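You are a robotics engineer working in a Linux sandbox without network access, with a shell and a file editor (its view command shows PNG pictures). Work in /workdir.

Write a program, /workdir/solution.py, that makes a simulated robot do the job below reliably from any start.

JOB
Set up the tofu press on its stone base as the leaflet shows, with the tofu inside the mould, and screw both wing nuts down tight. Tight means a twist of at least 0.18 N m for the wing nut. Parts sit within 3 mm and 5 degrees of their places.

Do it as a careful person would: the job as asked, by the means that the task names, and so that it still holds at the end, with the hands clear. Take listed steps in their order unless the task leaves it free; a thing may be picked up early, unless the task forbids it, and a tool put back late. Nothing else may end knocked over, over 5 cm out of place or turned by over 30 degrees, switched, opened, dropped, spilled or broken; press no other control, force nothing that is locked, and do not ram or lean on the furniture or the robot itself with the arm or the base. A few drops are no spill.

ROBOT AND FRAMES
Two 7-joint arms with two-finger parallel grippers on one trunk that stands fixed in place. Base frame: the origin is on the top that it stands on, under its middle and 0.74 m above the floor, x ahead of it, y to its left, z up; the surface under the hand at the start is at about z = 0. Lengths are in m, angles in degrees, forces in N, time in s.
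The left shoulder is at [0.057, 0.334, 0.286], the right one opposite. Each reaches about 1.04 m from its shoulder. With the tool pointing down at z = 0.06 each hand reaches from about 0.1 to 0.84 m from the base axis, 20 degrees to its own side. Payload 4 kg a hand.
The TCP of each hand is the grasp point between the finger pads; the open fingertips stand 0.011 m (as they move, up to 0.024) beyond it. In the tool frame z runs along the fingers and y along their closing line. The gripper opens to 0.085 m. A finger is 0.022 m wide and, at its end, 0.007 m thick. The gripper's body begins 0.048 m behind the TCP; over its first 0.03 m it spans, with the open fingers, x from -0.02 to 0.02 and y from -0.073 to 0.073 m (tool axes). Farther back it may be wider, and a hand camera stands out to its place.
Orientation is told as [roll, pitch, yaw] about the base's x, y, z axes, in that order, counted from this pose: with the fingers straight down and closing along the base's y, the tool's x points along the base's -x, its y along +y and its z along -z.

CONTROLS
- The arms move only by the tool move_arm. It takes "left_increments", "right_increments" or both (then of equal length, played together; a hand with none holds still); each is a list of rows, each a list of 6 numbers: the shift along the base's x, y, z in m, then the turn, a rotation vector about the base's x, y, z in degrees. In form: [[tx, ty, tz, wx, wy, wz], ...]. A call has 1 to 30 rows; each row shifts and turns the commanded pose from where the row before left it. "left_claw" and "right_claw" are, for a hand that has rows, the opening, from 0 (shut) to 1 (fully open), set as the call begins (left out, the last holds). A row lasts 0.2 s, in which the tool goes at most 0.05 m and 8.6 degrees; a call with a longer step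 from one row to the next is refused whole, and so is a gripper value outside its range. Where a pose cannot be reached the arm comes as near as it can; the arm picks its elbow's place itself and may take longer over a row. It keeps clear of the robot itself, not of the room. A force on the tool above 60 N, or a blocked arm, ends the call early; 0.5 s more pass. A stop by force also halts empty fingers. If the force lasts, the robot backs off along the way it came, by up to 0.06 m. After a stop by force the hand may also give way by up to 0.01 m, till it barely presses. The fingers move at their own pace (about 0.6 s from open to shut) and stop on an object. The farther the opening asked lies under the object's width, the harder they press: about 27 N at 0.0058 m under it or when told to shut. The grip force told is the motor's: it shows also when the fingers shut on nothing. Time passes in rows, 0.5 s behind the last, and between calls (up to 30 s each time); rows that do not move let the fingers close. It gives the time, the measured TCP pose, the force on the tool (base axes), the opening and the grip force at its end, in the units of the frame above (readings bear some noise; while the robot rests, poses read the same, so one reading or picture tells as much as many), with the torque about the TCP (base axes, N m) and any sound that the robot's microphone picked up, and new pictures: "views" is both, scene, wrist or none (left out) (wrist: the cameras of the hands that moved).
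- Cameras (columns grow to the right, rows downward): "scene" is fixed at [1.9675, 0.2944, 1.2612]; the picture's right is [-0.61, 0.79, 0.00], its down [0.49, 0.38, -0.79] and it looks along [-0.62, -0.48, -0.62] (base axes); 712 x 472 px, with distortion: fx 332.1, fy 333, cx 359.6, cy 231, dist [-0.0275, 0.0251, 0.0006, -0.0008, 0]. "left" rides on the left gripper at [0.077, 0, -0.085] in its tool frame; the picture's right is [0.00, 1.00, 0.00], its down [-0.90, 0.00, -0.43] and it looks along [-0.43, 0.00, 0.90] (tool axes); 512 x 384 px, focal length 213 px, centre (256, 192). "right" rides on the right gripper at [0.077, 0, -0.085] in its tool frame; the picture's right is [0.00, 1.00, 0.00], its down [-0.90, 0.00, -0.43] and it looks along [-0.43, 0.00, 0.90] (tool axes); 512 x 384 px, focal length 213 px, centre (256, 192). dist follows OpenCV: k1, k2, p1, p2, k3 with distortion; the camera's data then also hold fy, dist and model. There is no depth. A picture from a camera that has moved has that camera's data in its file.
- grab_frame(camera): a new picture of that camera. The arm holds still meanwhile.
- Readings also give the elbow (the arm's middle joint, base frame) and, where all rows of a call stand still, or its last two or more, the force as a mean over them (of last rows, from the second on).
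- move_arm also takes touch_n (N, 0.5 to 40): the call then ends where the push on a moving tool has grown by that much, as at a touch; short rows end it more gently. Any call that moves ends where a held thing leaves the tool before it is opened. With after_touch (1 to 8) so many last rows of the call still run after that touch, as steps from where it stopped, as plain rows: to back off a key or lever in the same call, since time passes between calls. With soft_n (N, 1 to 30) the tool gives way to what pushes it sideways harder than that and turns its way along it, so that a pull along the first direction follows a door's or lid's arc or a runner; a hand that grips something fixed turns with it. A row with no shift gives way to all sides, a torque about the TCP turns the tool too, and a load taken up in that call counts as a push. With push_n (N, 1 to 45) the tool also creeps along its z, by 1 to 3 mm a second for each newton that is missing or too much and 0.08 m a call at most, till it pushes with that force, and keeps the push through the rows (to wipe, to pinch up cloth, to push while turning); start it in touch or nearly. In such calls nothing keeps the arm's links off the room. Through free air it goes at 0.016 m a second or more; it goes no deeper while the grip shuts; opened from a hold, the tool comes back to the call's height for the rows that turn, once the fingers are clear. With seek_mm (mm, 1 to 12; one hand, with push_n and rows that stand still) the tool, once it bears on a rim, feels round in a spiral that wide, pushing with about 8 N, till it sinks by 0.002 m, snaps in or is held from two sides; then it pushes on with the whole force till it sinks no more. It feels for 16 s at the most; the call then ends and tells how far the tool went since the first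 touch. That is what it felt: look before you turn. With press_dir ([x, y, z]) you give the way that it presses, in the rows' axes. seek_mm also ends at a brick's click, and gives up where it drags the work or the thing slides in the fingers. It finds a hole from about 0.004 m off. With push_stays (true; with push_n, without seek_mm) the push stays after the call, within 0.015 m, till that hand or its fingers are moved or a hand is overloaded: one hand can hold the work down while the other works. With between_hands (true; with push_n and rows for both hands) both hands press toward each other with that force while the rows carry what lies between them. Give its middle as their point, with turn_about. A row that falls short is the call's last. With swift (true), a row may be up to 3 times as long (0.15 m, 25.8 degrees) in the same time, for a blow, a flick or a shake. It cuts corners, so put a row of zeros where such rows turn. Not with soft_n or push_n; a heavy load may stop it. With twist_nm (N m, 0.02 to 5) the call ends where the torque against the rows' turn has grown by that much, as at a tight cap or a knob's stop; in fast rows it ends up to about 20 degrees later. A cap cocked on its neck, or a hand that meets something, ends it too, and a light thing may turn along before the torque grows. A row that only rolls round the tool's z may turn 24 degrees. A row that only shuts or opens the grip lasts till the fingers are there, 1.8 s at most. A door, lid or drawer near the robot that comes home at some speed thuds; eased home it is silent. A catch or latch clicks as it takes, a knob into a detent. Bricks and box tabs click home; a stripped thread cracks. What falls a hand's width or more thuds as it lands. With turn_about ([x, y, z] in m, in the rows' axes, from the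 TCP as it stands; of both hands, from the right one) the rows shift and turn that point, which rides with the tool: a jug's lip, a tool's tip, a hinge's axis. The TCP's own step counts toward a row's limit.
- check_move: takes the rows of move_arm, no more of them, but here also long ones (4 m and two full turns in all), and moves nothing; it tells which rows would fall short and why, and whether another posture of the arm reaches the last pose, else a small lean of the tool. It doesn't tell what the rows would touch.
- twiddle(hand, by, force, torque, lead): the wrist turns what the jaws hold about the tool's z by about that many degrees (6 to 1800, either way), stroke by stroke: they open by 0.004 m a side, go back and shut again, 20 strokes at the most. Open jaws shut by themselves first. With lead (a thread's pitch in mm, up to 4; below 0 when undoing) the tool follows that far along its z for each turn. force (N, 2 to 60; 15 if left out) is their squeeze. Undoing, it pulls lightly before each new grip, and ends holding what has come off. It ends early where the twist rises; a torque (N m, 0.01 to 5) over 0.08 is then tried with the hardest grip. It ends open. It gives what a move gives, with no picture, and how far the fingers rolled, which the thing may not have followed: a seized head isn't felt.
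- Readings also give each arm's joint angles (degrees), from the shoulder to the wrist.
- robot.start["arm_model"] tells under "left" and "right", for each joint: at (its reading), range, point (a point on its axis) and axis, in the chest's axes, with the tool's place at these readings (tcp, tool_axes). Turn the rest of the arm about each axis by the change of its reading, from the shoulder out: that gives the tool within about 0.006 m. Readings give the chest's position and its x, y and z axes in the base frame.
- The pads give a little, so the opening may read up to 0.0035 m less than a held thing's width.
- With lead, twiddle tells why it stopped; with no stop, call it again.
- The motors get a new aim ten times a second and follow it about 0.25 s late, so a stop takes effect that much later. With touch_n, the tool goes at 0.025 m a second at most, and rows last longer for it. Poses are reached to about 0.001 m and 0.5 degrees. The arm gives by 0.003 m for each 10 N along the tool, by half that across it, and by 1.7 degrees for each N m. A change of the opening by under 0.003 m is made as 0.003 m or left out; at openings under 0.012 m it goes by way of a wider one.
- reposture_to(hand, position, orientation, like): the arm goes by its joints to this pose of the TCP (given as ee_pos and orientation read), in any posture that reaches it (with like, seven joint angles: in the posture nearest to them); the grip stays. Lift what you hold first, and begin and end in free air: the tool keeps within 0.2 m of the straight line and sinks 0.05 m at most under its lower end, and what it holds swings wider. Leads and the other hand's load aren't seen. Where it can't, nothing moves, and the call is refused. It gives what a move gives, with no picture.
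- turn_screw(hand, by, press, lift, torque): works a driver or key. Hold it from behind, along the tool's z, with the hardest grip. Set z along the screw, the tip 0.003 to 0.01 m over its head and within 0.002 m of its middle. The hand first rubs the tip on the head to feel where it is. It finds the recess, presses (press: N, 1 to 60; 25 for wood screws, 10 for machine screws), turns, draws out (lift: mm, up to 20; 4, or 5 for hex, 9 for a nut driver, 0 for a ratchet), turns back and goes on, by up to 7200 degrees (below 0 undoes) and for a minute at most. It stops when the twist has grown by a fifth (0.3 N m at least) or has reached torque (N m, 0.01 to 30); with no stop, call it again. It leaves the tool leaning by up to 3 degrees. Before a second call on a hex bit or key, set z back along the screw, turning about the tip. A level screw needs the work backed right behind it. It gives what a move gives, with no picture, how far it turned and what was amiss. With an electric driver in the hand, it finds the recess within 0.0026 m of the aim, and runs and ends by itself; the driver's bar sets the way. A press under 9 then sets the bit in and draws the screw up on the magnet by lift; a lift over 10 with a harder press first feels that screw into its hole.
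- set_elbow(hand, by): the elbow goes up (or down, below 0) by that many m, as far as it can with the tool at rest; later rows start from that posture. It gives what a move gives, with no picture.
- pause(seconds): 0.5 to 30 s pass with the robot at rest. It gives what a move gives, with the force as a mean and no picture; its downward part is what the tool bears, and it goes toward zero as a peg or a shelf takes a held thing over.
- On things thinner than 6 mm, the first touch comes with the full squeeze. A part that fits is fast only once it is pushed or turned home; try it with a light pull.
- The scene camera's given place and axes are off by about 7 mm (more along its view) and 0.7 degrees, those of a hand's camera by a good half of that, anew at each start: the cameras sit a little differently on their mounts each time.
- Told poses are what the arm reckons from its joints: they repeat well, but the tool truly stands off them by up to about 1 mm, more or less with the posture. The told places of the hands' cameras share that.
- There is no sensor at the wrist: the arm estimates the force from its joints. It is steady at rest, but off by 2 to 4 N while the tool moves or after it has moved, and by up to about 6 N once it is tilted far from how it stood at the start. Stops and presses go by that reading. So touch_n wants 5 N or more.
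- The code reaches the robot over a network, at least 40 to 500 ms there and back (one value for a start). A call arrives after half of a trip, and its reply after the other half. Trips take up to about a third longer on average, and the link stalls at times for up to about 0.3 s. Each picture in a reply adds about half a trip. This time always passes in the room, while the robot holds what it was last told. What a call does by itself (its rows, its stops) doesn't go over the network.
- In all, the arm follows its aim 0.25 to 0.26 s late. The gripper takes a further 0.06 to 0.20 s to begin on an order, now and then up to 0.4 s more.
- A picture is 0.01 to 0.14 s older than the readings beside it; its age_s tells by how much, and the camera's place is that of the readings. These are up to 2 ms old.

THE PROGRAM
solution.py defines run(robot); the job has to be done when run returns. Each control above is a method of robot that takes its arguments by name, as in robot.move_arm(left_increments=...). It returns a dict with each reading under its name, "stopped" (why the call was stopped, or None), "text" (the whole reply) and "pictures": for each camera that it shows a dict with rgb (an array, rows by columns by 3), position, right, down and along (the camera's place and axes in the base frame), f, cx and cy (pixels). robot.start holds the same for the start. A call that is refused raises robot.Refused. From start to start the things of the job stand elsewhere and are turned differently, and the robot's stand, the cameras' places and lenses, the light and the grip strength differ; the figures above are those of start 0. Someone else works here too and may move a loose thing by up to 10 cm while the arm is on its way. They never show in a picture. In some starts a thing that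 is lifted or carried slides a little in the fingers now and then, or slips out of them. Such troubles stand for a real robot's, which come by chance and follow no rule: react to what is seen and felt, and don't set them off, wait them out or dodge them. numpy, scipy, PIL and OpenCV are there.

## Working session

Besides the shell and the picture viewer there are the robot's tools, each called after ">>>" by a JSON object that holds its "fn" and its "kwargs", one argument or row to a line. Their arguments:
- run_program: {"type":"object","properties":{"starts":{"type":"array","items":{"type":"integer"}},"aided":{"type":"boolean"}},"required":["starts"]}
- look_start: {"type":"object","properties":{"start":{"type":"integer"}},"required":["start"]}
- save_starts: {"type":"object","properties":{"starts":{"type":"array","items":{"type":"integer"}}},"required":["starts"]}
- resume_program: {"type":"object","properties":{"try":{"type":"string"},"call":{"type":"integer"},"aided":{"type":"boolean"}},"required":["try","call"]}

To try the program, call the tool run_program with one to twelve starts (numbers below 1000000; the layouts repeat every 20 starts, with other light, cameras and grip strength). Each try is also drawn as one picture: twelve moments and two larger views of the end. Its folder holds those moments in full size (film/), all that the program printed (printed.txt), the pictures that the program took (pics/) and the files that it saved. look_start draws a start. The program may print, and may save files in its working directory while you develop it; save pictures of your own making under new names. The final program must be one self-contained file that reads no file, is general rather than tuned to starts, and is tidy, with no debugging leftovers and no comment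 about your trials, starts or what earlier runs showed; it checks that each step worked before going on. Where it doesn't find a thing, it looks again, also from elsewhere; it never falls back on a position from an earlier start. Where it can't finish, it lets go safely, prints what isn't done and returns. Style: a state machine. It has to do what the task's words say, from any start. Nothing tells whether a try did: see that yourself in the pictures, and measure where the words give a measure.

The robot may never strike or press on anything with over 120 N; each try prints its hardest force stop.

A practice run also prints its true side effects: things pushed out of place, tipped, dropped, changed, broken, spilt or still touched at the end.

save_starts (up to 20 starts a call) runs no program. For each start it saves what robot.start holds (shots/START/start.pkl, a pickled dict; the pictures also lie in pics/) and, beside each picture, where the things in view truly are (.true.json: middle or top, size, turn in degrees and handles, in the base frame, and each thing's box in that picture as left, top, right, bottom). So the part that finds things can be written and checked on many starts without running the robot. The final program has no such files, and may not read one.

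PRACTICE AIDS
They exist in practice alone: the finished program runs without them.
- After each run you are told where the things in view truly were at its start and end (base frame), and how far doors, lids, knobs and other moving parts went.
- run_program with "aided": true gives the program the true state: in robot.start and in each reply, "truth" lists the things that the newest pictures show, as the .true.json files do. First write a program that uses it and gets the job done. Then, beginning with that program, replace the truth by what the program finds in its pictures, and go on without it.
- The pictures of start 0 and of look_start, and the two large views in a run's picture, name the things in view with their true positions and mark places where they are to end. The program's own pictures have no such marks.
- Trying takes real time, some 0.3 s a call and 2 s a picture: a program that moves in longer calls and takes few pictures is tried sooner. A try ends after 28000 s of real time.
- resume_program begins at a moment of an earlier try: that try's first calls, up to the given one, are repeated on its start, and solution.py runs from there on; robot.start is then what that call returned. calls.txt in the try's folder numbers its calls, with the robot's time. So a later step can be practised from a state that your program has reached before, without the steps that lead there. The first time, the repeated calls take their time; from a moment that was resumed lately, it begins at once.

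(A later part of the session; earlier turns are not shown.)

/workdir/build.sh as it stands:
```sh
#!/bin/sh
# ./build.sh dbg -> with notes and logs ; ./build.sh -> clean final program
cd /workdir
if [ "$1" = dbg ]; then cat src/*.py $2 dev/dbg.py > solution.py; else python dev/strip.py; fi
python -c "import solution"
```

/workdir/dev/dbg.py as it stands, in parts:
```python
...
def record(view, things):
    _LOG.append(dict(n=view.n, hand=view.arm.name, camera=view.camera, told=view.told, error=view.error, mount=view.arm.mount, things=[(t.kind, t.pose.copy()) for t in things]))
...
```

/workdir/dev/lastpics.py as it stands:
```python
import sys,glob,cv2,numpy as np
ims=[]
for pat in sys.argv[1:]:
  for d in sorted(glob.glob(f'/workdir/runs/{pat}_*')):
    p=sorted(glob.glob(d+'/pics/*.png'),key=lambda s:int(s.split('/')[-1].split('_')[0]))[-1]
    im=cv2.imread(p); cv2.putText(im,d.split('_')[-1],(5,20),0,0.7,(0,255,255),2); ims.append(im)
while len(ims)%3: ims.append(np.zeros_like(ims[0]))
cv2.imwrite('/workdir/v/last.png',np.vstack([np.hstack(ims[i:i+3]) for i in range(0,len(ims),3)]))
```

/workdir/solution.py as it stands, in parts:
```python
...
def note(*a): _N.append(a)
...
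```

>>> {"fn": "run_program", "kwargs": {
  "starts": [211,215,217,212,213,205,206],
  "aided": true
}}

```text
start 211: the program ran to its end; ended at 376 s after 354 calls; force stops 0; side effects: none; picture: runs/081_start211/film.png
truly, at the start (base frame, m): stone press base middle [0.501, 0.067, 0.076], turned -145.0 degrees; drain board middle [0.584, -0.218, 0.019], turned 90.0 degrees; block of tofu middle [0.472, -0.268, 0.023], turned 90.0 degrees; pressing board middle [0.391, -0.268, 0.024], turned 90.0 degrees; round pressure block middle [0.49, -0.175, 0.023], turned 2.0 degrees; press crossbar middle [0.475, 0.45, 0.02], turned -180.0 degrees; long mould board middle [0.49, 0.33, 0.035], turned 90.0 degrees; short mould board middle [0.59, 0.33, 0.035], turned 90.0 degrees; long mould board middle [0.44, 0.33, 0.035], turned 90.0 degrees; short mould board middle [0.54, 0.33, 0.035], turned 90.0 degrees; wing nut middle [0.361, -0.146, 0.014], turned -175.0 degrees; wing nut middle [0.342, 0.308, 0.014], turned -135.0 degrees; mould board tray middle [0.475, 0.365, 0.009], turned 90.0 degrees; tofu press leaflet middle [0.189, -0.041, 0.133], turned 93.0 degrees; tofu tray middle [0.504, -0.218, 0.007], turned 90.0 degrees; patchwork cloth middle [0.271, 0.633, 0.024], its own corners [[0.268, 0.645, 0.006], [0.3, 0.749, 0.006], [0.241, 0.596, 0.031], [0.302, 0.58, 0.014]], 15% lying open
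truly, at the end (base frame, m): stone press base middle [0.501, 0.067, 0.076], turned -145.0 degrees; drain board middle [0.584, -0.218, 0.019], turned 90.0 degrees; block of tofu middle [0.476, -0.262, 0.023], turned 90.0 degrees; pressing board middle [0.391, -0.268, 0.024], turned 90.0 degrees; round pressure block middle [0.49, -0.175, 0.023], turned 2.0 degrees; press crossbar middle [0.475, 0.45, 0.02], turned -180.0 degrees; long mould board middle [0.49, 0.33, 0.035], turned 90.0 degrees; short mould board middle [0.59, 0.33, 0.035], turned 90.0 degrees; long mould board middle [0.44, 0.33, 0.035], turned 90.0 degrees; short mould board middle [0.54, 0.33, 0.035], turned 90.0 degrees; wing nut middle [0.361, -0.146, 0.014], turned -175.0 degrees; wing nut middle [0.342, 0.308, 0.014], turned -135.0 degrees; tofu tray middle [0.504, -0.218, 0.007], turned 90.0 degrees; mould board tray middle [0.475, 0.365, 0.009], turned 90.0 degrees; red lunch tier middle [0.405, -0.306, -0.216], turned 90.0 degrees; blue lunch tier middle [0.4, -0.15, -0.221], turned 90.0 degrees
end 49.1 tries 211111324311112113122122 dents [0.8] slides 1.7N:4 1.6N:2 1.8N:4 []

start 215: the program ran to its end; ended at 289 s after 284 calls; force stops 0; side effects: none; picture: runs/081_start215/film.png
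truly, at the start (base frame, m): stone press base middle [0.496, -0.025, 0.076], turned -150.0 degrees; drain board middle [0.563, -0.315, 0.019], turned 95.0 degrees; block of tofu middle [0.456, -0.376, 0.023], turned 95.0 degrees; pressing board middle [0.376, -0.383, 0.024], turned 95.0 degrees; round pressure block middle [0.442, -0.256, 0.023], turned 95.0 degrees; press crossbar middle [0.477, 0.356, 0.02], turned 179.0 degrees; long mould board middle [0.49, 0.236, 0.035], turned 89.0 degrees; short mould board middle [0.59, 0.234, 0.035], turned 89.0 degrees; long mould board middle [0.44, 0.236, 0.035], turned 89.0 degrees; short mould board middle [0.54, 0.235, 0.035], turned 89.0 degrees; wing nut middle [0.269, -0.324, 0.009], turned 148.0 degrees; wing nut middle [0.346, 0.17, 0.014], turned 37.0 degrees; mould board tray middle [0.475, 0.271, 0.009], turned 89.0 degrees; tofu press leaflet middle [0.192, -0.03, 0.133], turned 92.0 degrees; tofu tray middle [0.483, -0.323, 0.007], turned 95.0 degrees
truly, at the end (base frame, m): stone press base middle [0.496, -0.025, 0.076], turned -150.0 degrees; drain board middle [0.563, -0.316, 0.019], turned 95.0 degrees; block of tofu middle [0.465, -0.376, 0.023], turned 97.0 degrees; pressing board middle [0.375, -0.384, 0.024], turned 95.0 degrees; round pressure block middle [0.442, -0.257, 0.023], turned 95.0 degrees; press crossbar middle [0.477, 0.356, 0.02], turned 179.0 degrees; long mould board middle [0.49, 0.236, 0.035], turned 89.0 degrees; short mould board middle [0.59, 0.234, 0.035], turned 89.0 degrees; long mould board middle [0.44, 0.236, 0.035], turned 89.0 degrees; short mould board middle [0.54, 0.235, 0.035], turned 89.0 degrees; wing nut middle [0.269, -0.324, 0.009], turned 148.0 degrees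; wing nut middle [0.346, 0.17, 0.014], turned 37.0 degrees; tofu tray middle [0.483, -0.323, 0.007], turned 95.0 degrees; mould board tray middle [0.475, 0.271, 0.009], turned 89.0 degrees; tofu press leaflet middle [0.192, -0.03, 0.133], turned 92.0 degrees
end 51.9 tries 111111111111111111111122 dents [] slides 1.7N:-0 1.6N:1 1.6N:0 1.8N:0 1.8N:0 1.6N:0 1.6N:1 1.7N:0 []

start 217: the program ran to its end; ended at 305 s after 321 calls; force stops 0; side effects: tofu curd broken; picture: runs/081_start217/film.png
truly, at the start (base frame, m): stone press base middle [0.566, 0.017, 0.076], turned 56.0 degrees; drain board middle [0.611, -0.284, 0.019], turned 91.0 degrees; block of tofu middle [0.5, -0.336, 0.023], turned 91.0 degrees; pressing board middle [0.419, -0.337, 0.024], turned 91.0 degrees; round pressure block middle [0.495, -0.216, 0.023], turned 91.0 degrees; press crossbar middle [0.525, 0.4, 0.02], turned -180.0 degrees; long mould board middle [0.54, 0.28, 0.035], turned 90.0 degrees; short mould board middle [0.64, 0.28, 0.035], turned 90.0 degrees; long mould board middle [0.49, 0.28, 0.035], turned 90.0 degrees; short mould board middle [0.59, 0.28, 0.035], turned 90.0 degrees; wing nut middle [0.417, -0.217, 0.017], turned 91.0 degrees; wing nut middle [0.398, 0.206, 0.014], turned 132.0 degrees; tofu press leaflet middle [0.242, 0.03, 0.133], turned 88.0 degrees; mould board tray middle [0.525, 0.315, 0.009], turned 90.0 degrees; tofu tray middle [0.531, -0.285, 0.007], turned 91.0 degrees
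truly, at the end (base frame, m): stone press base middle [0.566, 0.017, 0.076], turned 56.0 degrees; drain board middle [0.611, -0.284, 0.019], turned 91.0 degrees; block of tofu middle [0.498, -0.336, 0.023], turned 89.0 degrees; pressing board middle [0.419, -0.337, 0.024], turned 91.0 degrees; round pressure block middle [0.495, -0.216, 0.023], turned 91.0 degrees; press crossbar middle [0.525, 0.4, 0.02], turned -180.0 degrees; long mould board middle [0.54, 0.28, 0.035], turned 90.0 degrees; short mould board middle [0.64, 0.28, 0.035], turned 90.0 degrees; long mould board middle [0.49, 0.28, 0.035], turned 90.0 degrees; short mould board middle [0.59, 0.28, 0.035], turned 90.0 degrees; wing nut middle [0.417, -0.217, 0.017], turned 91.0 degrees; wing nut middle [0.398, 0.206, 0.014], turned 132.0 degrees; tofu tray middle [0.531, -0.286, 0.007], turned 91.0 degrees; tofu press leaflet middle [0.242, 0.03, 0.133], turned 88.0 degrees; mould board tray middle [0.525, 0.315, 0.009], turned 90.0 degrees
end 48.1 tries 111141111111111121111221 dents [1.7, 1.2, 0.9] slides 1.8N:1 1.6N:0 1.8N:1 1.6N:-0 1.7N:0 1.7N:0 1.6N:0 1.6N:0 1.6N:1 []

start 212: the program ran to its end; ended at 288 s after 321 calls; force stops 0; side effects: tofu curd broken; picture: runs/081_start212/film.png
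truly, at the start (base frame, m): stone press base middle [0.58, -0.03, 0.076], turned 38.0 degrees; drain board middle [0.61, -0.321, 0.019], turned 92.0 degrees; block of tofu middle [0.499, -0.374, 0.023], turned 92.0 degrees; pressing board middle [0.408, -0.346, 0.024], turned -94.0 degrees; round pressure block middle [0.493, -0.254, 0.023], turned 92.0 degrees; press crossbar middle [0.525, 0.35, 0.02], turned -180.0 degrees; long mould board middle [0.54, 0.23, 0.035], turned 90.0 degrees; short mould board middle [0.64, 0.23, 0.035], turned 90.0 degrees; long mould board middle [0.49, 0.23, 0.035], turned 90.0 degrees; short mould board middle [0.59, 0.23, 0.035], turned 90.0 degrees; wing nut middle [0.325, -0.33, 0.009], turned 67.0 degrees; wing nut middle [0.32, 0.262, 0.009], turned 139.0 degrees; tofu press leaflet middle [0.24, -0.03, 0.133], turned 90.0 degrees; mould board tray middle [0.525, 0.265, 0.009], turned 90.0 degrees; tofu tray middle [0.53, -0.323, 0.007], turned 92.0 degrees
truly, at the end (base frame, m): stone press base middle [0.58, -0.03, 0.076], turned 38.0 degrees; drain board middle [0.61, -0.321, 0.019], turned 92.0 degrees; block of tofu middle [0.5, -0.376, 0.023], turned 90.0 degrees; pressing board middle [0.408, -0.347, 0.024], turned -94.0 degrees; round pressure block middle [0.492, -0.255, 0.023], turned 92.0 degrees; press crossbar middle [0.525, 0.35, 0.02], turned -180.0 degrees; long mould board middle [0.54, 0.23, 0.035], turned 90.0 degrees; short mould board middle [0.64, 0.23, 0.035], turned 90.0 degrees; long mould board middle [0.49, 0.23, 0.035], turned 90.0 degrees; short mould board middle [0.59, 0.23, 0.035], turned 90.0 degrees; wing nut middle [0.325, -0.33, 0.009], turned 67.0 degrees; wing nut middle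 [0.32, 0.262, 0.009], turned 139.0 degrees; tofu tray middle [0.529, -0.324, 0.007], turned 92.0 degrees; mould board tray middle [0.525, 0.265, 0.009], turned 90.0 degrees; tofu press leaflet middle [0.24, -0.03, 0.133], turned 90.0 degrees
end 44.8 tries 111221121111112121121112 dents [0.9, 1.9, 1.2, 0.9] slides 1.6N:0 1.8N:0 1.8N:1 1.6N:-0 1.6N:1 1.7N:-0 1.8N:0 []

start 213: the program ran to its end; ended at 310 s after 314 calls; force stops 0; side effects: none; picture: runs/081_start213/film.png
truly, at the start (base frame, m): stone press base middle [0.532, 0.034, 0.076], turned -12.0 degrees; drain board middle [0.605, -0.225, 0.019], turned 90.0 degrees; block of tofu middle [0.493, -0.275, 0.023], turned 90.0 degrees; pressing board middle [0.412, -0.275, 0.024], turned 90.0 degrees; round pressure block middle [0.49, -0.155, 0.023], turned 90.0 degrees; press crossbar middle [0.535, 0.44, 0.02], turned -1.0 degrees; long mould board middle [0.54, 0.33, 0.035], turned 90.0 degrees; short mould board middle [0.64, 0.33, 0.035], turned 90.0 degrees; long mould board middle [0.49, 0.33, 0.035], turned 90.0 degrees; short mould board middle [0.59, 0.33, 0.035], turned 90.0 degrees; wing nut middle [0.307, -0.191, 0.009], turned -88.0 degrees; wing nut middle [0.427, 0.306, 0.014], turned -169.0 degrees; tofu tray middle [0.525, -0.225, 0.007], turned 90.0 degrees; mould board tray middle [0.525, 0.365, 0.009], turned 90.0 degrees; tofu press leaflet middle [0.244, 0.069, 0.133], turned 90.0 degrees
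truly, at the end (base frame, m): stone press base middle [0.532, 0.034, 0.076], turned -12.0 degrees; drain board middle [0.605, -0.225, 0.019], turned 90.0 degrees; block of tofu middle [0.49, -0.271, 0.023], turned 93.0 degrees; pressing board middle [0.412, -0.275, 0.024], turned 90.0 degrees; round pressure block middle [0.49, -0.155, 0.023], turned 90.0 degrees; press crossbar middle [0.535, 0.44, 0.02], turned -1.0 degrees; long mould board middle [0.54, 0.33, 0.035], turned 90.0 degrees; short mould board middle [0.64, 0.33, 0.035], turned 90.0 degrees; long mould board middle [0.49, 0.33, 0.035], turned 90.0 degrees; short mould board middle [0.59, 0.33, 0.035], turned 90.0 degrees; wing nut middle [0.307, -0.191, 0.009], turned -88.0 degrees; wing nut middle [0.427, 0.306, 0.014], turned -169.0 degrees; tofu tray middle [0.525, -0.225, 0.007], turned 90.0 degrees; mould board tray middle [0.525, 0.365, 0.009], turned 90.0 degrees; tofu press leaflet middle [0.244, 0.069, 0.133], turned 90.0 degrees
end 49.4 tries 112131122211111111111111 dents [1.2, 0.8] slides 1.6N:0 1.8N:-0 1.6N:0 1.7N:-0 1.6N:0 1.8N:-0 1.6N:-0 1.8N:1 []

start 205: the program ran to its end; ended at 267 s after 257 calls; force stops 0; side effects: none; picture: runs/081_start205/film.png
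truly, at the start (base frame, m): stone press base middle [0.512, 0.013, 0.076], turned -166.0 degrees; drain board middle [0.603, -0.258, 0.019], turned 102.0 degrees; block of tofu middle [0.504, -0.33, 0.023], turned 102.0 degrees; pressing board middle [0.296, -0.265, 0.019], turned -168.0 degrees; round pressure block middle [0.476, -0.214, 0.023], turned 102.0 degrees; press crossbar middle [0.525, 0.4, 0.02], turned -180.0 degrees; long mould board middle [0.54, 0.28, 0.035], turned 90.0 degrees; short mould board middle [0.64, 0.28, 0.035], turned 90.0 degrees; long mould board middle [0.49, 0.28, 0.035], turned 90.0 degrees; short mould board middle [0.59, 0.28, 0.035], turned 90.0 degrees; wing nut middle [0.407, -0.197, 0.014], turned 117.0 degrees; wing nut middle [0.298, 0.286, 0.009], turned 40.0 degrees; tofu press leaflet middle [0.24, 0.02, 0.133], turned 90.0 degrees; mould board tray middle [0.525, 0.315, 0.009], turned 90.0 degrees; tofu tray middle [0.525, -0.275, 0.007], turned 102.0 degrees
truly, at the end (base frame, m): stone press base middle [0.512, 0.013, 0.076], turned -166.0 degrees; drain board middle [0.603, -0.258, 0.019], turned 102.0 degrees; block of tofu middle [0.505, -0.333, 0.023], turned 101.0 degrees; pressing board middle [0.296, -0.265, 0.019], turned -168.0 degrees; round pressure block middle [0.476, -0.214, 0.023], turned 102.0 degrees; press crossbar middle [0.525, 0.4, 0.02], turned -180.0 degrees; long mould board middle [0.54, 0.28, 0.035], turned 90.0 degrees; short mould board middle [0.64, 0.28, 0.035], turned 90.0 degrees; long mould board middle [0.49, 0.28, 0.035], turned 90.0 degrees; short mould board middle [0.59, 0.28, 0.035], turned 90.0 degrees; wing nut middle [0.407, -0.197, 0.014], turned 117.0 degrees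; wing nut middle [0.298, 0.286, 0.009], turned 40.0 degrees; tofu tray middle [0.525, -0.275, 0.007], turned 102.0 degrees; tofu press leaflet middle [0.24, 0.02, 0.133], turned 90.0 degrees; mould board tray middle [0.525, 0.315, 0.009], turned 90.0 degrees
end 50.5 tries 211111111111111112131111 dents [1.1] slides 1.8N:2 []

start 206: the program ran to its end; ended at 241 s after 277 calls; force stops 0; side effects: none; picture: runs/081_start206/film.png
truly, at the start (base frame, m): stone press base middle [0.468, -0.025, 0.076], turned -92.0 degrees; drain board middle [0.569, -0.316, 0.019], turned 95.0 degrees; block of tofu middle [0.462, -0.375, 0.023], turned 95.0 degrees; pressing board middle [0.381, -0.382, 0.024], turned 95.0 degrees; round pressure block middle [0.467, -0.262, 0.023], turned 90.0 degrees; press crossbar middle [0.547, 0.369, 0.02], turned -175.0 degrees; long mould board middle [0.49, 0.23, 0.035], turned 90.0 degrees; short mould board middle [0.59, 0.23, 0.035], turned 90.0 degrees; long mould board middle [0.44, 0.23, 0.035], turned 90.0 degrees; short mould board middle [0.54, 0.23, 0.035], turned 90.0 degrees; wing nut middle [0.346, -0.295, 0.014], turned 165.0 degrees; wing nut middle [0.383, 0.167, 0.014], turned -30.0 degrees; tofu press leaflet middle [0.199, -0.037, 0.133], turned 89.0 degrees; tofu tray middle [0.49, -0.323, 0.007], turned 95.0 degrees; mould board tray middle [0.475, 0.265, 0.009], turned 90.0 degrees
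truly, at the end (base frame, m): stone press base middle [0.468, -0.025, 0.076], turned -92.0 degrees; drain board middle [0.569, -0.317, 0.019], turned 95.0 degrees; block of tofu middle [0.464, -0.376, 0.023], turned 95.0 degrees; pressing board middle [0.381, -0.382, 0.024], turned 95.0 degrees; round pressure block middle [0.467, -0.263, 0.023], turned 90.0 degrees; press crossbar middle [0.547, 0.369, 0.02], turned -175.0 degrees; long mould board middle [0.49, 0.23, 0.035], turned 90.0 degrees; short mould board middle [0.59, 0.23, 0.035], turned 90.0 degrees; long mould board middle [0.44, 0.23, 0.035], turned 90.0 degrees; short mould board middle [0.54, 0.23, 0.035], turned 90.0 degrees; wing nut middle [0.345, -0.296, 0.014], turned 165.0 degrees; wing nut middle [0.383, 0.167, 0.014], turned -30.0 degrees; tofu tray middle [0.49, -0.323, 0.007], turned 95.0 degrees; mould board tray middle [0.475, 0.265, 0.009], turned 90.0 degrees; tofu press leaflet middle [0.199, -0.037, 0.133], turned 89.0 degrees
end 49.4 tries 121111151111111111111111 dents [0.9, 1.9] slides 1.7N:3 1.7N:0 1.8N:0 []
```

```bash
cd /workdir && ./build.sh && grep -c "DBG\|note(\|record(\|pickle\|open(\|truth" solution.py; awk 'length>120' solution.py | wc -l; wc -l solution.py; python -m py_compile solution.py && echo ok; grep -n "def cradle" -A32 solution.py; python -m pyflakes solution.py 2>/dev/null | head
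```

```text
unused local likely_slides score
unused local likely_slides score
0
0
2100 solution.py
ok
803:    def cradle(self, width):
804-        """Shuts on something soft as lightly as will hold it. If the grip is too weak, it opens and goes deeper."""
805-        wide = self.opening
806-        for attempt in range(11):
807-            if attempt:
808-                self.set_opening(wide - 1.7 * (attempt % 3))
809-            self.set_opening(width - 4.7 - 0.3 * attempt)
810-            self.set_opening(self.opening)
811-            squeeze = self.mean_squeeze()
812-            if squeeze > self.SOFT_HOLD:
813-                break
814-
815-    def easy_yaw(self, place):
816-        """The yaw at which the wrist is in the middle of its travel: the camera faces away from the shoulder."""
817-        return heading(place[:3, 3] - self.shoulder) + 180 * self.side
818-
819-    def wrist_strain(self, place):
820-        return wrap(split_yaw(place[:3, :3])[0] - self.easy_yaw(place))
821-
822-    def route(self, waypoints, stride=0.035, swing=7.0, start=None):
823-        """Poses a row apart from here through the waypoints, turning the way round that the wrist allows."""
824-        poses = [self.pose if start is None else start]
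825-        yaw, tilt = split_yaw(poses[0][:3, :3])
826-        about = self.easy_yaw(poses[0])
827-        if gap(poses[0], self.pose)[1] < 5:
828-            about -= self.side * self.wrist_roll
829-        yaw = about + wrap(yaw - about)
830-        for goal in waypoints:
831-            origin, goal_tilt = poses[-1][:3, 3], split_yaw(goal[:3, :3])[1]
832-            spin = self.easy_yaw(goal) + self.wrist_strain(goal) - yaw
833-            if gap(poses[-1], goal)[1] < 20:
834-                spin = wrap(spin)
835-            angle = abs(spin) + np.degrees(np.linalg.norm(goal_tilt - tilt))
```

```bash
cd /workdir && cat build.sh; grep -n "def cradle" -A14 src/e_arm.py; grep -n "def likely_slides" -A28 solution.py
```

```text
#!/bin/sh
# ./build.sh dbg -> with notes and logs ; ./build.sh -> clean final program
cd /workdir
if [ "$1" = dbg ]; then cat src/*.py $2 dev/dbg.py > solution.py; else python dev/strip.py; fi
python -c "import solution"
93:    def cradle(self, width):
94-        """Shuts on something soft as lightly as will hold it. If the grip is too weak, it opens and goes deeper."""
95-        wide = self.opening
96-        for attempt in range(11):
97-            if attempt:
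98-                self.set_opening(wide - 1.7 * (attempt % 3))
99-            self.set_opening(width - 4.7 - 0.3 * attempt)
100-            self.set_opening(self.opening)
101-            squeeze = self.mean_squeeze()
102-            note("cradle", attempt, width, self.opening, squeeze)
103-            if squeeze > self.SOFT_HOLD:
104-                break
105-
106-    def easy_yaw(self, place):
107-        """The yaw at which the wrist is in the middle of its travel: the camera faces away from the shoulder."""
677:def likely_slides(views, part, hand, scene, count=3):
678-    """The likeliest poses of a gripped part that may have slid along the pads and tipped about their closing line."""
679-    pads = hand @ pose(15 * MM * Z)
680-    xs, zs = np.arange(-8, 8.1), np.arange(-6, 13.1)
681-    shifts = np.array([(x, 0, z) for x in xs for z in zs]) * MM @ pads[:3, :3].T
682-    step = np.degrees(1.4 * MM / part.shape.radius)
683-    tips = [pads @ pose(rotation=turn(Y, step * steps)) @ inverse(pads) for steps in range(-12, 13)]
684-    scores = np.zeros((len(tips), len(shifts)))
685-    for view in views:
686-        maps = edge_directions(view.masked(), 1.0)
687-        chosen = view.visible_edges(part, scene)
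688-        chosen = chosen[::1 + len(chosen) // 200]
689-        for score, tip in zip(scores, tips if len(chosen) else []):
690-            score += edge_score(view, maps, part.shape, tip @ part.pose, chosen, shifts) / len(chosen)
691-    best = np.unravel_index(peaks(scores.reshape(len(tips), len(xs), len(zs)), count), scores.shape)
692-    return [pose(shifts[shift]) @ tips[tip] @ part.pose for tip, shift in zip(*best)]
693-
694-
695-def find_in_hand(views, part, hand, scene, rounds=4):
696-    """Fits a gripped part anew. Returns whether it has slid; any slide but a downward one needs clear proof."""
697-    fits = []
698-    for place in [part.pose] + likely_slides(views, part, hand, scene):
699-        part.pose = place
700-        fit(views, [Body([part], 1.2, (1.5, 3, 2), axes=hand[:3, :3])], scene, (3, 3, 2, 2), RIGID)
701-        merit = np.mean([support([view], part, scene) for view in views])
702-        if fits:
703-            trust, unslid = min(fits[0][0] / 0.55, 1) ** 2, fits[0][1]
704-            slide = (apply(part.pose @ inverse(unslid), hand[:3, 3]) - hand[:3, 3]) / MM
705-            merit -= trust * (0.06 + 0.04 * np.clip(np.linalg.norm(slide) + 1.2 * min(slide[2], 0), 0, 4))
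```

```bash
cd /workdir && cp solution.py dev/solution_v14_clean.py
```

```text
(no output)
```

>>> {"fn": "run_program", "kwargs": {
  "starts": [334,335,336,337,338,339,340]
}}

```text
start 334: the program ran to its end; ended at 1761 s after 1033 calls; force stops 0; side effects: none; picture: runs/082_start334/film.png
truly, at the start (base frame, m): stone press base middle [0.56, -0.064, 0.076], turned -25.0 degrees; drain board middle [0.624, -0.367, 0.019], turned 89.0 degrees; block of tofu middle [0.511, -0.415, 0.023], turned 89.0 degrees; pressing board middle [0.335, -0.372, 0.019], turned -119.0 degrees; round pressure block middle [0.516, -0.263, 0.023], turned -99.0 degrees; press crossbar middle [0.525, 0.3, 0.02], turned -180.0 degrees; long mould board middle [0.54, 0.18, 0.035], turned 90.0 degrees; short mould board middle [0.64, 0.18, 0.035], turned 90.0 degrees; long mould board middle [0.49, 0.18, 0.035], turned 90.0 degrees; short mould board middle [0.59, 0.18, 0.035], turned 90.0 degrees; wing nut middle [0.451, -0.328, 0.014], turned 103.0 degrees; wing nut middle [0.441, 0.237, 0.014], turned 6.0 degrees; tofu tray middle [0.544, -0.366, 0.007], turned 89.0 degrees; mould board tray middle [0.525, 0.215, 0.009], turned 90.0 degrees; tofu press leaflet middle [0.234, -0.07, 0.133], turned 94.0 degrees; patchwork cloth middle [0.321, 0.483, 0.024], its own corners [[0.318, 0.495, 0.006], [0.35, 0.599, 0.006], [0.291, 0.446, 0.031], [0.352, 0.43, 0.014]], 15% lying open
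truly, at the end (base frame, m): stone press base middle [0.56, -0.065, 0.076], turned -25.0 degrees; drain board middle [0.56, -0.065, 0.036], turned 155.0 degrees; pressing board middle [0.561, -0.066, 0.093], turned 155.0 degrees; round pressure block middle [0.56, -0.066, 0.102], turned -79.0 degrees; press crossbar middle [0.56, -0.065, 0.127], turned 155.0 degrees; long mould board middle [0.575, -0.035, 0.06], turned 155.0 degrees; short mould board middle [0.511, -0.043, 0.06], turned 65.0 degrees; long mould board middle [0.546, -0.097, 0.06], turned 155.0 degrees; short mould board middle [0.61, -0.09, 0.06], turned 65.0 degrees; wing nut middle [0.466, -0.02, 0.146], turned -28.0 degrees; wing nut middle [0.654, -0.109, 0.146], turned -44.0 degrees; patchwork cloth middle [0.321, 0.483, 0.024], its own corners [[0.318, 0.495, 0.006], [0.35, 0.599, 0.006], [0.291, 0.446, 0.031], [0.352, 0.43, 0.014]], 15% lying open; flat bamboo basket middle [0.345, 0.495, 0.018], turned 90.0 degrees; tofu tray middle [0.544, -0.366, 0.007], turned 89.0 degrees; mould board tray middle [0.525, 0.215, 0.009], turned 90.0 degrees
wing nut: the right hand did not reach its goal (stopped in row 15 (right hand): the held thing left the tool; the commanded pose is now the measured one)
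The press is set up and both nuts are tight.

start 335: the program ran to its end; ended at 1778 s after 961 calls; force stops 0; side effects: none; picture: runs/082_start335/film.png
truly, at the start (base frame, m): stone press base middle [0.496, -0.025, 0.076], turned -150.0 degrees; drain board middle [0.563, -0.315, 0.019], turned 95.0 degrees; block of tofu middle [0.456, -0.376, 0.023], turned 95.0 degrees; pressing board middle [0.376, -0.383, 0.024], turned 95.0 degrees; round pressure block middle [0.442, -0.256, 0.023], turned 95.0 degrees; press crossbar middle [0.477, 0.356, 0.02], turned 179.0 degrees; long mould board middle [0.49, 0.236, 0.035], turned 89.0 degrees; short mould board middle [0.59, 0.234, 0.035], turned 89.0 degrees; long mould board middle [0.44, 0.236, 0.035], turned 89.0 degrees; short mould board middle [0.54, 0.235, 0.035], turned 89.0 degrees; wing nut middle [0.269, -0.324, 0.009], turned 148.0 degrees; wing nut middle [0.346, 0.17, 0.014], turned 37.0 degrees; mould board tray middle [0.475, 0.271, 0.009], turned 89.0 degrees; tofu press leaflet middle [0.192, -0.03, 0.133], turned 92.0 degrees; tofu tray middle [0.483, -0.323, 0.007], turned 95.0 degrees; patchwork cloth middle [0.271, 0.533, 0.024], its own corners [[0.268, 0.545, 0.006], [0.3, 0.649, 0.006], [0.241, 0.496, 0.031], [0.302, 0.48, 0.014]], 15% lying open
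truly, at the end (base frame, m): stone press base middle [0.496, -0.025, 0.076], turned -150.0 degrees; drain board middle [0.496, -0.025, 0.036], turned 30.0 degrees; pressing board middle [0.496, -0.025, 0.093], turned 31.0 degrees; round pressure block middle [0.496, -0.025, 0.102], turned 69.0 degrees; press crossbar middle [0.496, -0.025, 0.127], turned -150.0 degrees; long mould board middle [0.512, -0.055, 0.06], turned -150.0 degrees; short mould board middle [0.542, 0.002, 0.06], turned 120.0 degrees; long mould board middle [0.478, 0.004, 0.06], turned -150.0 degrees; short mould board middle [0.449, -0.053, 0.06], turned 120.0 degrees; wing nut middle [0.586, 0.027, 0.146], turned 105.0 degrees; wing nut middle [0.406, -0.078, 0.146], turned -58.0 degrees; patchwork cloth middle [0.271, 0.533, 0.024], its own corners [[0.268, 0.545, 0.006], [0.3, 0.649, 0.006], [0.241, 0.496, 0.031], [0.302, 0.48, 0.014]], 15% lying open; flat bamboo basket middle [0.295, 0.545, 0.018], turned 90.0 degrees; tofu tray middle [0.483, -0.323, 0.007], turned 95.0 degrees; mould board tray middle [0.475, 0.271, 0.009], turned 89.0 degrees
The press is set up and both nuts are tight.

start 336: the program ran to its end; ended at 2205 s after 1071 calls; force stops 0; side effects: none; picture: runs/082_start336/film.png
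truly, at the start (base frame, m): stone press base middle [0.467, 0.009, 0.076], turned -156.0 degrees; drain board middle [0.567, -0.27, 0.019], turned 91.0 degrees; block of tofu middle [0.456, -0.322, 0.023], turned 91.0 degrees; pressing board middle [0.375, -0.323, 0.024], turned 91.0 degrees; round pressure block middle [0.451, -0.202, 0.023], turned 91.0 degrees; press crossbar middle [0.494, 0.41, 0.02], turned -15.0 degrees; long mould board middle [0.49, 0.28, 0.035], turned 90.0 degrees; short mould board middle [0.59, 0.28, 0.035], turned 90.0 degrees; long mould board middle [0.44, 0.28, 0.035], turned 90.0 degrees; short mould board middle [0.54, 0.28, 0.035], turned 90.0 degrees; wing nut middle [0.343, -0.218, 0.014], turned -180.0 degrees; wing nut middle [0.358, 0.304, 0.014], turned -104.0 degrees; mould board tray middle [0.475, 0.315, 0.009], turned 90.0 degrees; tofu press leaflet middle [0.192, 0.02, 0.133], turned 88.0 degrees; tofu tray middle [0.487, -0.271, 0.007], turned 91.0 degrees; patchwork cloth middle [0.271, 0.583, 0.024], its own corners [[0.268, 0.595, 0.006], [0.3, 0.699, 0.006], [0.241, 0.546, 0.031], [0.302, 0.53, 0.014]], 15% lying open
truly, at the end (base frame, m): stone press base middle [0.467, 0.01, 0.076], turned -156.0 degrees; drain board middle [0.468, 0.009, 0.036], turned 24.0 degrees; pressing board middle [0.468, 0.011, 0.093], turned 24.0 degrees; round pressure block middle [0.469, 0.011, 0.102], turned 107.0 degrees; press crossbar middle [0.467, 0.011, 0.127], turned 24.0 degrees; long mould board middle [0.481, -0.021, 0.06], turned -156.0 degrees; short mould board middle [0.518, 0.032, 0.06], turned 114.0 degrees; long mould board middle [0.454, 0.041, 0.06], turned -156.0 degrees; short mould board middle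 [0.418, -0.013, 0.06], turned 114.0 degrees; wing nut middle [0.562, 0.052, 0.146], turned 143.0 degrees; wing nut middle [0.372, -0.032, 0.146], turned -135.0 degrees; patchwork cloth middle [0.271, 0.583, 0.024], its own corners [[0.268, 0.595, 0.006], [0.3, 0.699, 0.006], [0.241, 0.546, 0.031], [0.302, 0.53, 0.014]], 15% lying open; flat bamboo basket middle [0.295, 0.595, 0.018], turned 90.0 degrees; mould board tray middle [0.475, 0.315, 0.009], turned 90.0 degrees; tofu tray middle [0.487, -0.271, 0.007], turned 91.0 degrees
short board: the left hand did not reach its goal (stopped in row 9 (left hand): the held thing left the tool; the commanded pose is now the measured one)
The press is set up and both nuts are tight.

start 337: the program ran to its end; ended at 2016 s after 1050 calls; force stops 0; side effects: none; picture: runs/082_start337/film.png
truly, at the start (base frame, m): stone press base middle [0.566, 0.017, 0.076], turned 56.0 degrees; drain board middle [0.611, -0.284, 0.019], turned 91.0 degrees; block of tofu middle [0.499, -0.336, 0.023], turned 91.0 degrees; pressing board middle [0.418, -0.337, 0.024], turned 91.0 degrees; round pressure block middle [0.495, -0.216, 0.023], turned 91.0 degrees; press crossbar middle [0.525, 0.4, 0.02], turned -180.0 degrees; long mould board middle [0.54, 0.28, 0.035], turned 90.0 degrees; short mould board middle [0.64, 0.28, 0.035], turned 90.0 degrees; long mould board middle [0.49, 0.28, 0.035], turned 90.0 degrees; short mould board middle [0.59, 0.28, 0.035], turned 90.0 degrees; wing nut middle [0.417, -0.217, 0.017], turned 91.0 degrees; wing nut middle [0.398, 0.205, 0.014], turned 132.0 degrees; tofu press leaflet middle [0.242, 0.03, 0.133], turned 88.0 degrees; tofu tray middle [0.531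, -0.286, 0.007], turned 91.0 degrees; mould board tray middle [0.525, 0.315, 0.009], turned 90.0 degrees
truly, at the end (base frame, m): stone press base middle [0.566, 0.017, 0.076], turned 55.0 degrees; drain board middle [0.567, 0.017, 0.036], turned 56.0 degrees; pressing board middle [0.567, 0.018, 0.092], turned 56.0 degrees; round pressure block middle [0.567, 0.018, 0.102], turned 92.0 degrees; press crossbar middle [0.566, 0.017, 0.127], turned 56.0 degrees; long mould board middle [0.594, -0.002, 0.06], turned 55.0 degrees; short mould board middle [0.535, -0.029, 0.06], turned 145.0 degrees; long mould board middle [0.538, 0.036, 0.06], turned 56.0 degrees; short mould board middle [0.597, 0.062, 0.06], turned 145.0 degrees; wing nut middle [0.625, 0.103, 0.146], turned 58.0 degrees; wing nut middle [0.507, -0.069, 0.146], turned 83.0 degrees; patchwork cloth middle [0.321, 0.583, 0.024], its own corners [[0.318, 0.595, 0.006], [0.35, 0.699, 0.006], [0.291, 0.546, 0.031], [0.352, 0.53, 0.014]], 15% lying open; flat bamboo basket middle [0.345, 0.595, 0.018], turned 90.0 degrees; mould board tray middle [0.525, 0.315, 0.009], turned 90.0 degrees; tofu tray middle [0.531, -0.286, 0.007], turned 91.0 degrees
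pressing board: it is not where it was seen
crossbar: it was moved as the fingers came
The press is set up and both nuts are tight.

start 338: the program ran to its end; ended at 1860 s after 951 calls; force stops 0; side effects: none; picture: runs/082_start338/film.png
truly, at the start (base frame, m): stone press base middle [0.527, 0.053, 0.076], turned -8.0 degrees; drain board middle [0.628, -0.284, 0.019], turned 91.0 degrees; block of tofu middle [0.517, -0.336, 0.023], turned 91.0 degrees; pressing board middle [0.436, -0.337, 0.024], turned 91.0 degrees; round pressure block middle [0.3, -0.37, 0.018], turned -34.0 degrees; press crossbar middle [0.525, 0.4, 0.02], turned -180.0 degrees; long mould board middle [0.54, 0.28, 0.035], turned 90.0 degrees; short mould board middle [0.64, 0.28, 0.035], turned 90.0 degrees; long mould board middle [0.49, 0.28, 0.035], turned 90.0 degrees; short mould board middle [0.59, 0.28, 0.035], turned 90.0 degrees; wing nut middle [0.449, -0.194, 0.014], turned -87.0 degrees; wing nut middle [0.391, 0.25, 0.014], turned -123.0 degrees; mould board tray middle [0.525, 0.315, 0.009], turned 90.0 degrees; tofu press leaflet middle [0.244, 0.039, 0.133], turned 91.0 degrees; tofu tray middle [0.548, -0.285, 0.007], turned 91.0 degrees; patchwork cloth middle [0.321, 0.583, 0.024], its own corners [[0.318, 0.595, 0.006], [0.35, 0.699, 0.006], [0.291, 0.546, 0.031], [0.352, 0.53, 0.014]], 15% lying open
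truly, at the end (base frame, m): stone press base middle [0.528, 0.053, 0.076], turned -8.0 degrees; drain board middle [0.527, 0.053, 0.036], turned -7.0 degrees; pressing board middle [0.528, 0.052, 0.093], turned 172.0 degrees; round pressure block middle [0.528, 0.052, 0.102], turned -48.0 degrees; press crossbar middle [0.528, 0.052, 0.127], turned 172.0 degrees; long mould board middle [0.532, 0.086, 0.06], turned 173.0 degrees; short mould board middle [0.473, 0.06, 0.06], turned 83.0 degrees; long mould board middle [0.523, 0.019, 0.06], turned 172.0 degrees; short mould board middle [0.582, 0.045, 0.06], turned 83.0 degrees; wing nut middle [0.631, 0.038, 0.146], turned -149.0 degrees; wing nut middle [0.424, 0.067, 0.146], turned -150.0 degrees; patchwork cloth middle [0.321, 0.583, 0.024], its own corners [[0.318, 0.595, 0.006], [0.35, 0.699, 0.006], [0.291, 0.546, 0.031], [0.352, 0.53, 0.014]], 15% lying open; flat bamboo basket middle [0.345, 0.595, 0.018], turned 90.0 degrees; mould board tray middle [0.525, 0.315, 0.009], turned 90.0 degrees; tofu tray middle [0.548, -0.285, 0.007], turned 91.0 degrees
The press is set up and both nuts are tight.

start 339: the program ran to its end; ended at 1637 s after 931 calls; force stops 0; side effects: none; picture: runs/082_start339/film.png
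truly, at the start (base frame, m): stone press base middle [0.512, 0.018, 0.076], turned -61.0 degrees; drain board middle [0.624, -0.289, 0.019], turned 88.0 degrees; block of tofu middle [0.511, -0.335, 0.023], turned 88.0 degrees; pressing board middle [0.303, -0.262, 0.019], turned 60.0 degrees; round pressure block middle [0.433, -0.353, 0.023], turned -3.0 degrees; press crossbar middle [0.525, 0.4, 0.02], turned -180.0 degrees; long mould board middle [0.54, 0.28, 0.035], turned 90.0 degrees; short mould board middle [0.64, 0.28, 0.035], turned 90.0 degrees; long mould board middle [0.49, 0.28, 0.035], turned 90.0 degrees; short mould board middle [0.59, 0.28, 0.035], turned 90.0 degrees; wing nut middle [0.463, -0.211, 0.014], turned 70.0 degrees; wing nut middle [0.414, 0.34, 0.014], turned 90.0 degrees; tofu press leaflet middle [0.248, 0.022, 0.133], turned 92.0 degrees; mould board tray middle [0.525, 0.315, 0.009], turned 90.0 degrees; tofu tray middle [0.544, -0.286, 0.007], turned 88.0 degrees; patchwork cloth middle [0.32, 0.583, 0.024], its own corners [[0.317, 0.595, 0.006], [0.35, 0.699, 0.006], [0.291, 0.547, 0.031], [0.352, 0.53, 0.014]], 15% lying open
truly, at the end (base frame, m): stone press base middle [0.512, 0.018, 0.076], turned -61.0 degrees; drain board middle [0.513, 0.018, 0.036], turned 119.0 degrees; pressing board middle [0.513, 0.019, 0.093], turned -59.0 degrees; round pressure block middle [0.513, 0.019, 0.102], turned 3.0 degrees; press crossbar middle [0.512, 0.018, 0.127], turned 119.0 degrees; long mould board middle [0.483, 0.001, 0.06], turned 119.0 degrees; short mould board middle [0.486, 0.066, 0.06], turned 29.0 degrees; long mould board middle [0.543, 0.035, 0.06], turned 119.0 degrees; short mould board middle [0.54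, -0.03, 0.06], turned 29.0 degrees; wing nut middle [0.462, 0.109, 0.146], turned 40.0 degrees; wing nut middle [0.563, -0.073, 0.146], turned 34.0 degrees; patchwork cloth middle [0.32, 0.583, 0.024], its own corners [[0.317, 0.595, 0.006], [0.35, 0.699, 0.006], [0.291, 0.547, 0.031], [0.352, 0.53, 0.014]], 15% lying open; flat bamboo basket middle [0.345, 0.595, 0.018], turned 90.0 degrees; mould board tray middle [0.525, 0.315, 0.009], turned 90.0 degrees; tofu tray middle [0.544, -0.286, 0.007], turned 88.0 degrees
The press is set up and both nuts are tight.

start 340: the program ran to its end; ended at 1644 s after 1000 calls; force stops 0; side effects: none; picture: runs/082_start340/film.png
truly, at the start (base frame, m): stone press base middle [0.471, 0.059, 0.076], turned -20.0 degrees; drain board middle [0.558, -0.219, 0.019], turned 88.0 degrees; block of tofu middle [0.444, -0.264, 0.023], turned 88.0 degrees; pressing board middle [0.363, -0.261, 0.024], turned 88.0 degrees; round pressure block middle [0.446, -0.144, 0.023], turned 88.0 degrees; press crossbar middle [0.474, 0.45, 0.02], turned -180.0 degrees; long mould board middle [0.489, 0.33, 0.035], turned 90.0 degrees; short mould board middle [0.589, 0.33, 0.035], turned 90.0 degrees; long mould board middle [0.439, 0.33, 0.035], turned 90.0 degrees; short mould board middle [0.539, 0.33, 0.035], turned 90.0 degrees; wing nut middle [0.378, -0.116, 0.014], turned 25.0 degrees; wing nut middle [0.342, 0.364, 0.014], turned -170.0 degrees; tofu press leaflet middle [0.184, -0.015, 0.133], turned 93.0 degrees; mould board tray middle [0.474, 0.365, 0.009], turned 90.0 degrees; tofu tray middle [0.478, -0.216, 0.007], turned 88.0 degrees
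truly, at the end (base frame, m): stone press base middle [0.471, 0.059, 0.076], turned -20.0 degrees; drain board middle [0.472, 0.059, 0.036], turned -20.0 degrees; pressing board middle [0.472, 0.059, 0.093], turned 160.0 degrees; round pressure block middle [0.472, 0.06, 0.102], turned 60.0 degrees; press crossbar middle [0.472, 0.058, 0.127], turned 159.0 degrees; long mould board middle [0.46, 0.027, 0.06], turned 160.0 degrees; short mould board middle [0.523, 0.04, 0.06], turned 69.0 degrees; long mould board middle [0.483, 0.09, 0.06], turned 160.0 degrees; short mould board middle [0.42, 0.078, 0.06], turned 69.0 degrees; wing nut middle [0.569, 0.023, 0.146], turned -9.0 degrees; wing nut middle [0.374, 0.095, 0.146], turned 154.0 degrees; mould board tray middle [0.474, 0.365, 0.009], turned 90.0 degrees; patchwork cloth middle [0.271, 0.633, 0.024], its own corners [[0.268, 0.645, 0.006], [0.3, 0.749, 0.006], [0.241, 0.596, 0.031], [0.302, 0.58, 0.014]], 15% lying open; flat bamboo basket middle [0.295, 0.645, 0.018], turned 90.0 degrees; tofu tray middle [0.478, -0.216, 0.007], turned 88.0 degrees
The press is set up and both nuts are tight.
```

```bash
cd /workdir && python dev/lastpics.py 082 && ls -la v/last.png
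```

```text
-rw-r--r-- 1 agent agent 2157670 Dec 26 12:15 v/last.png
```

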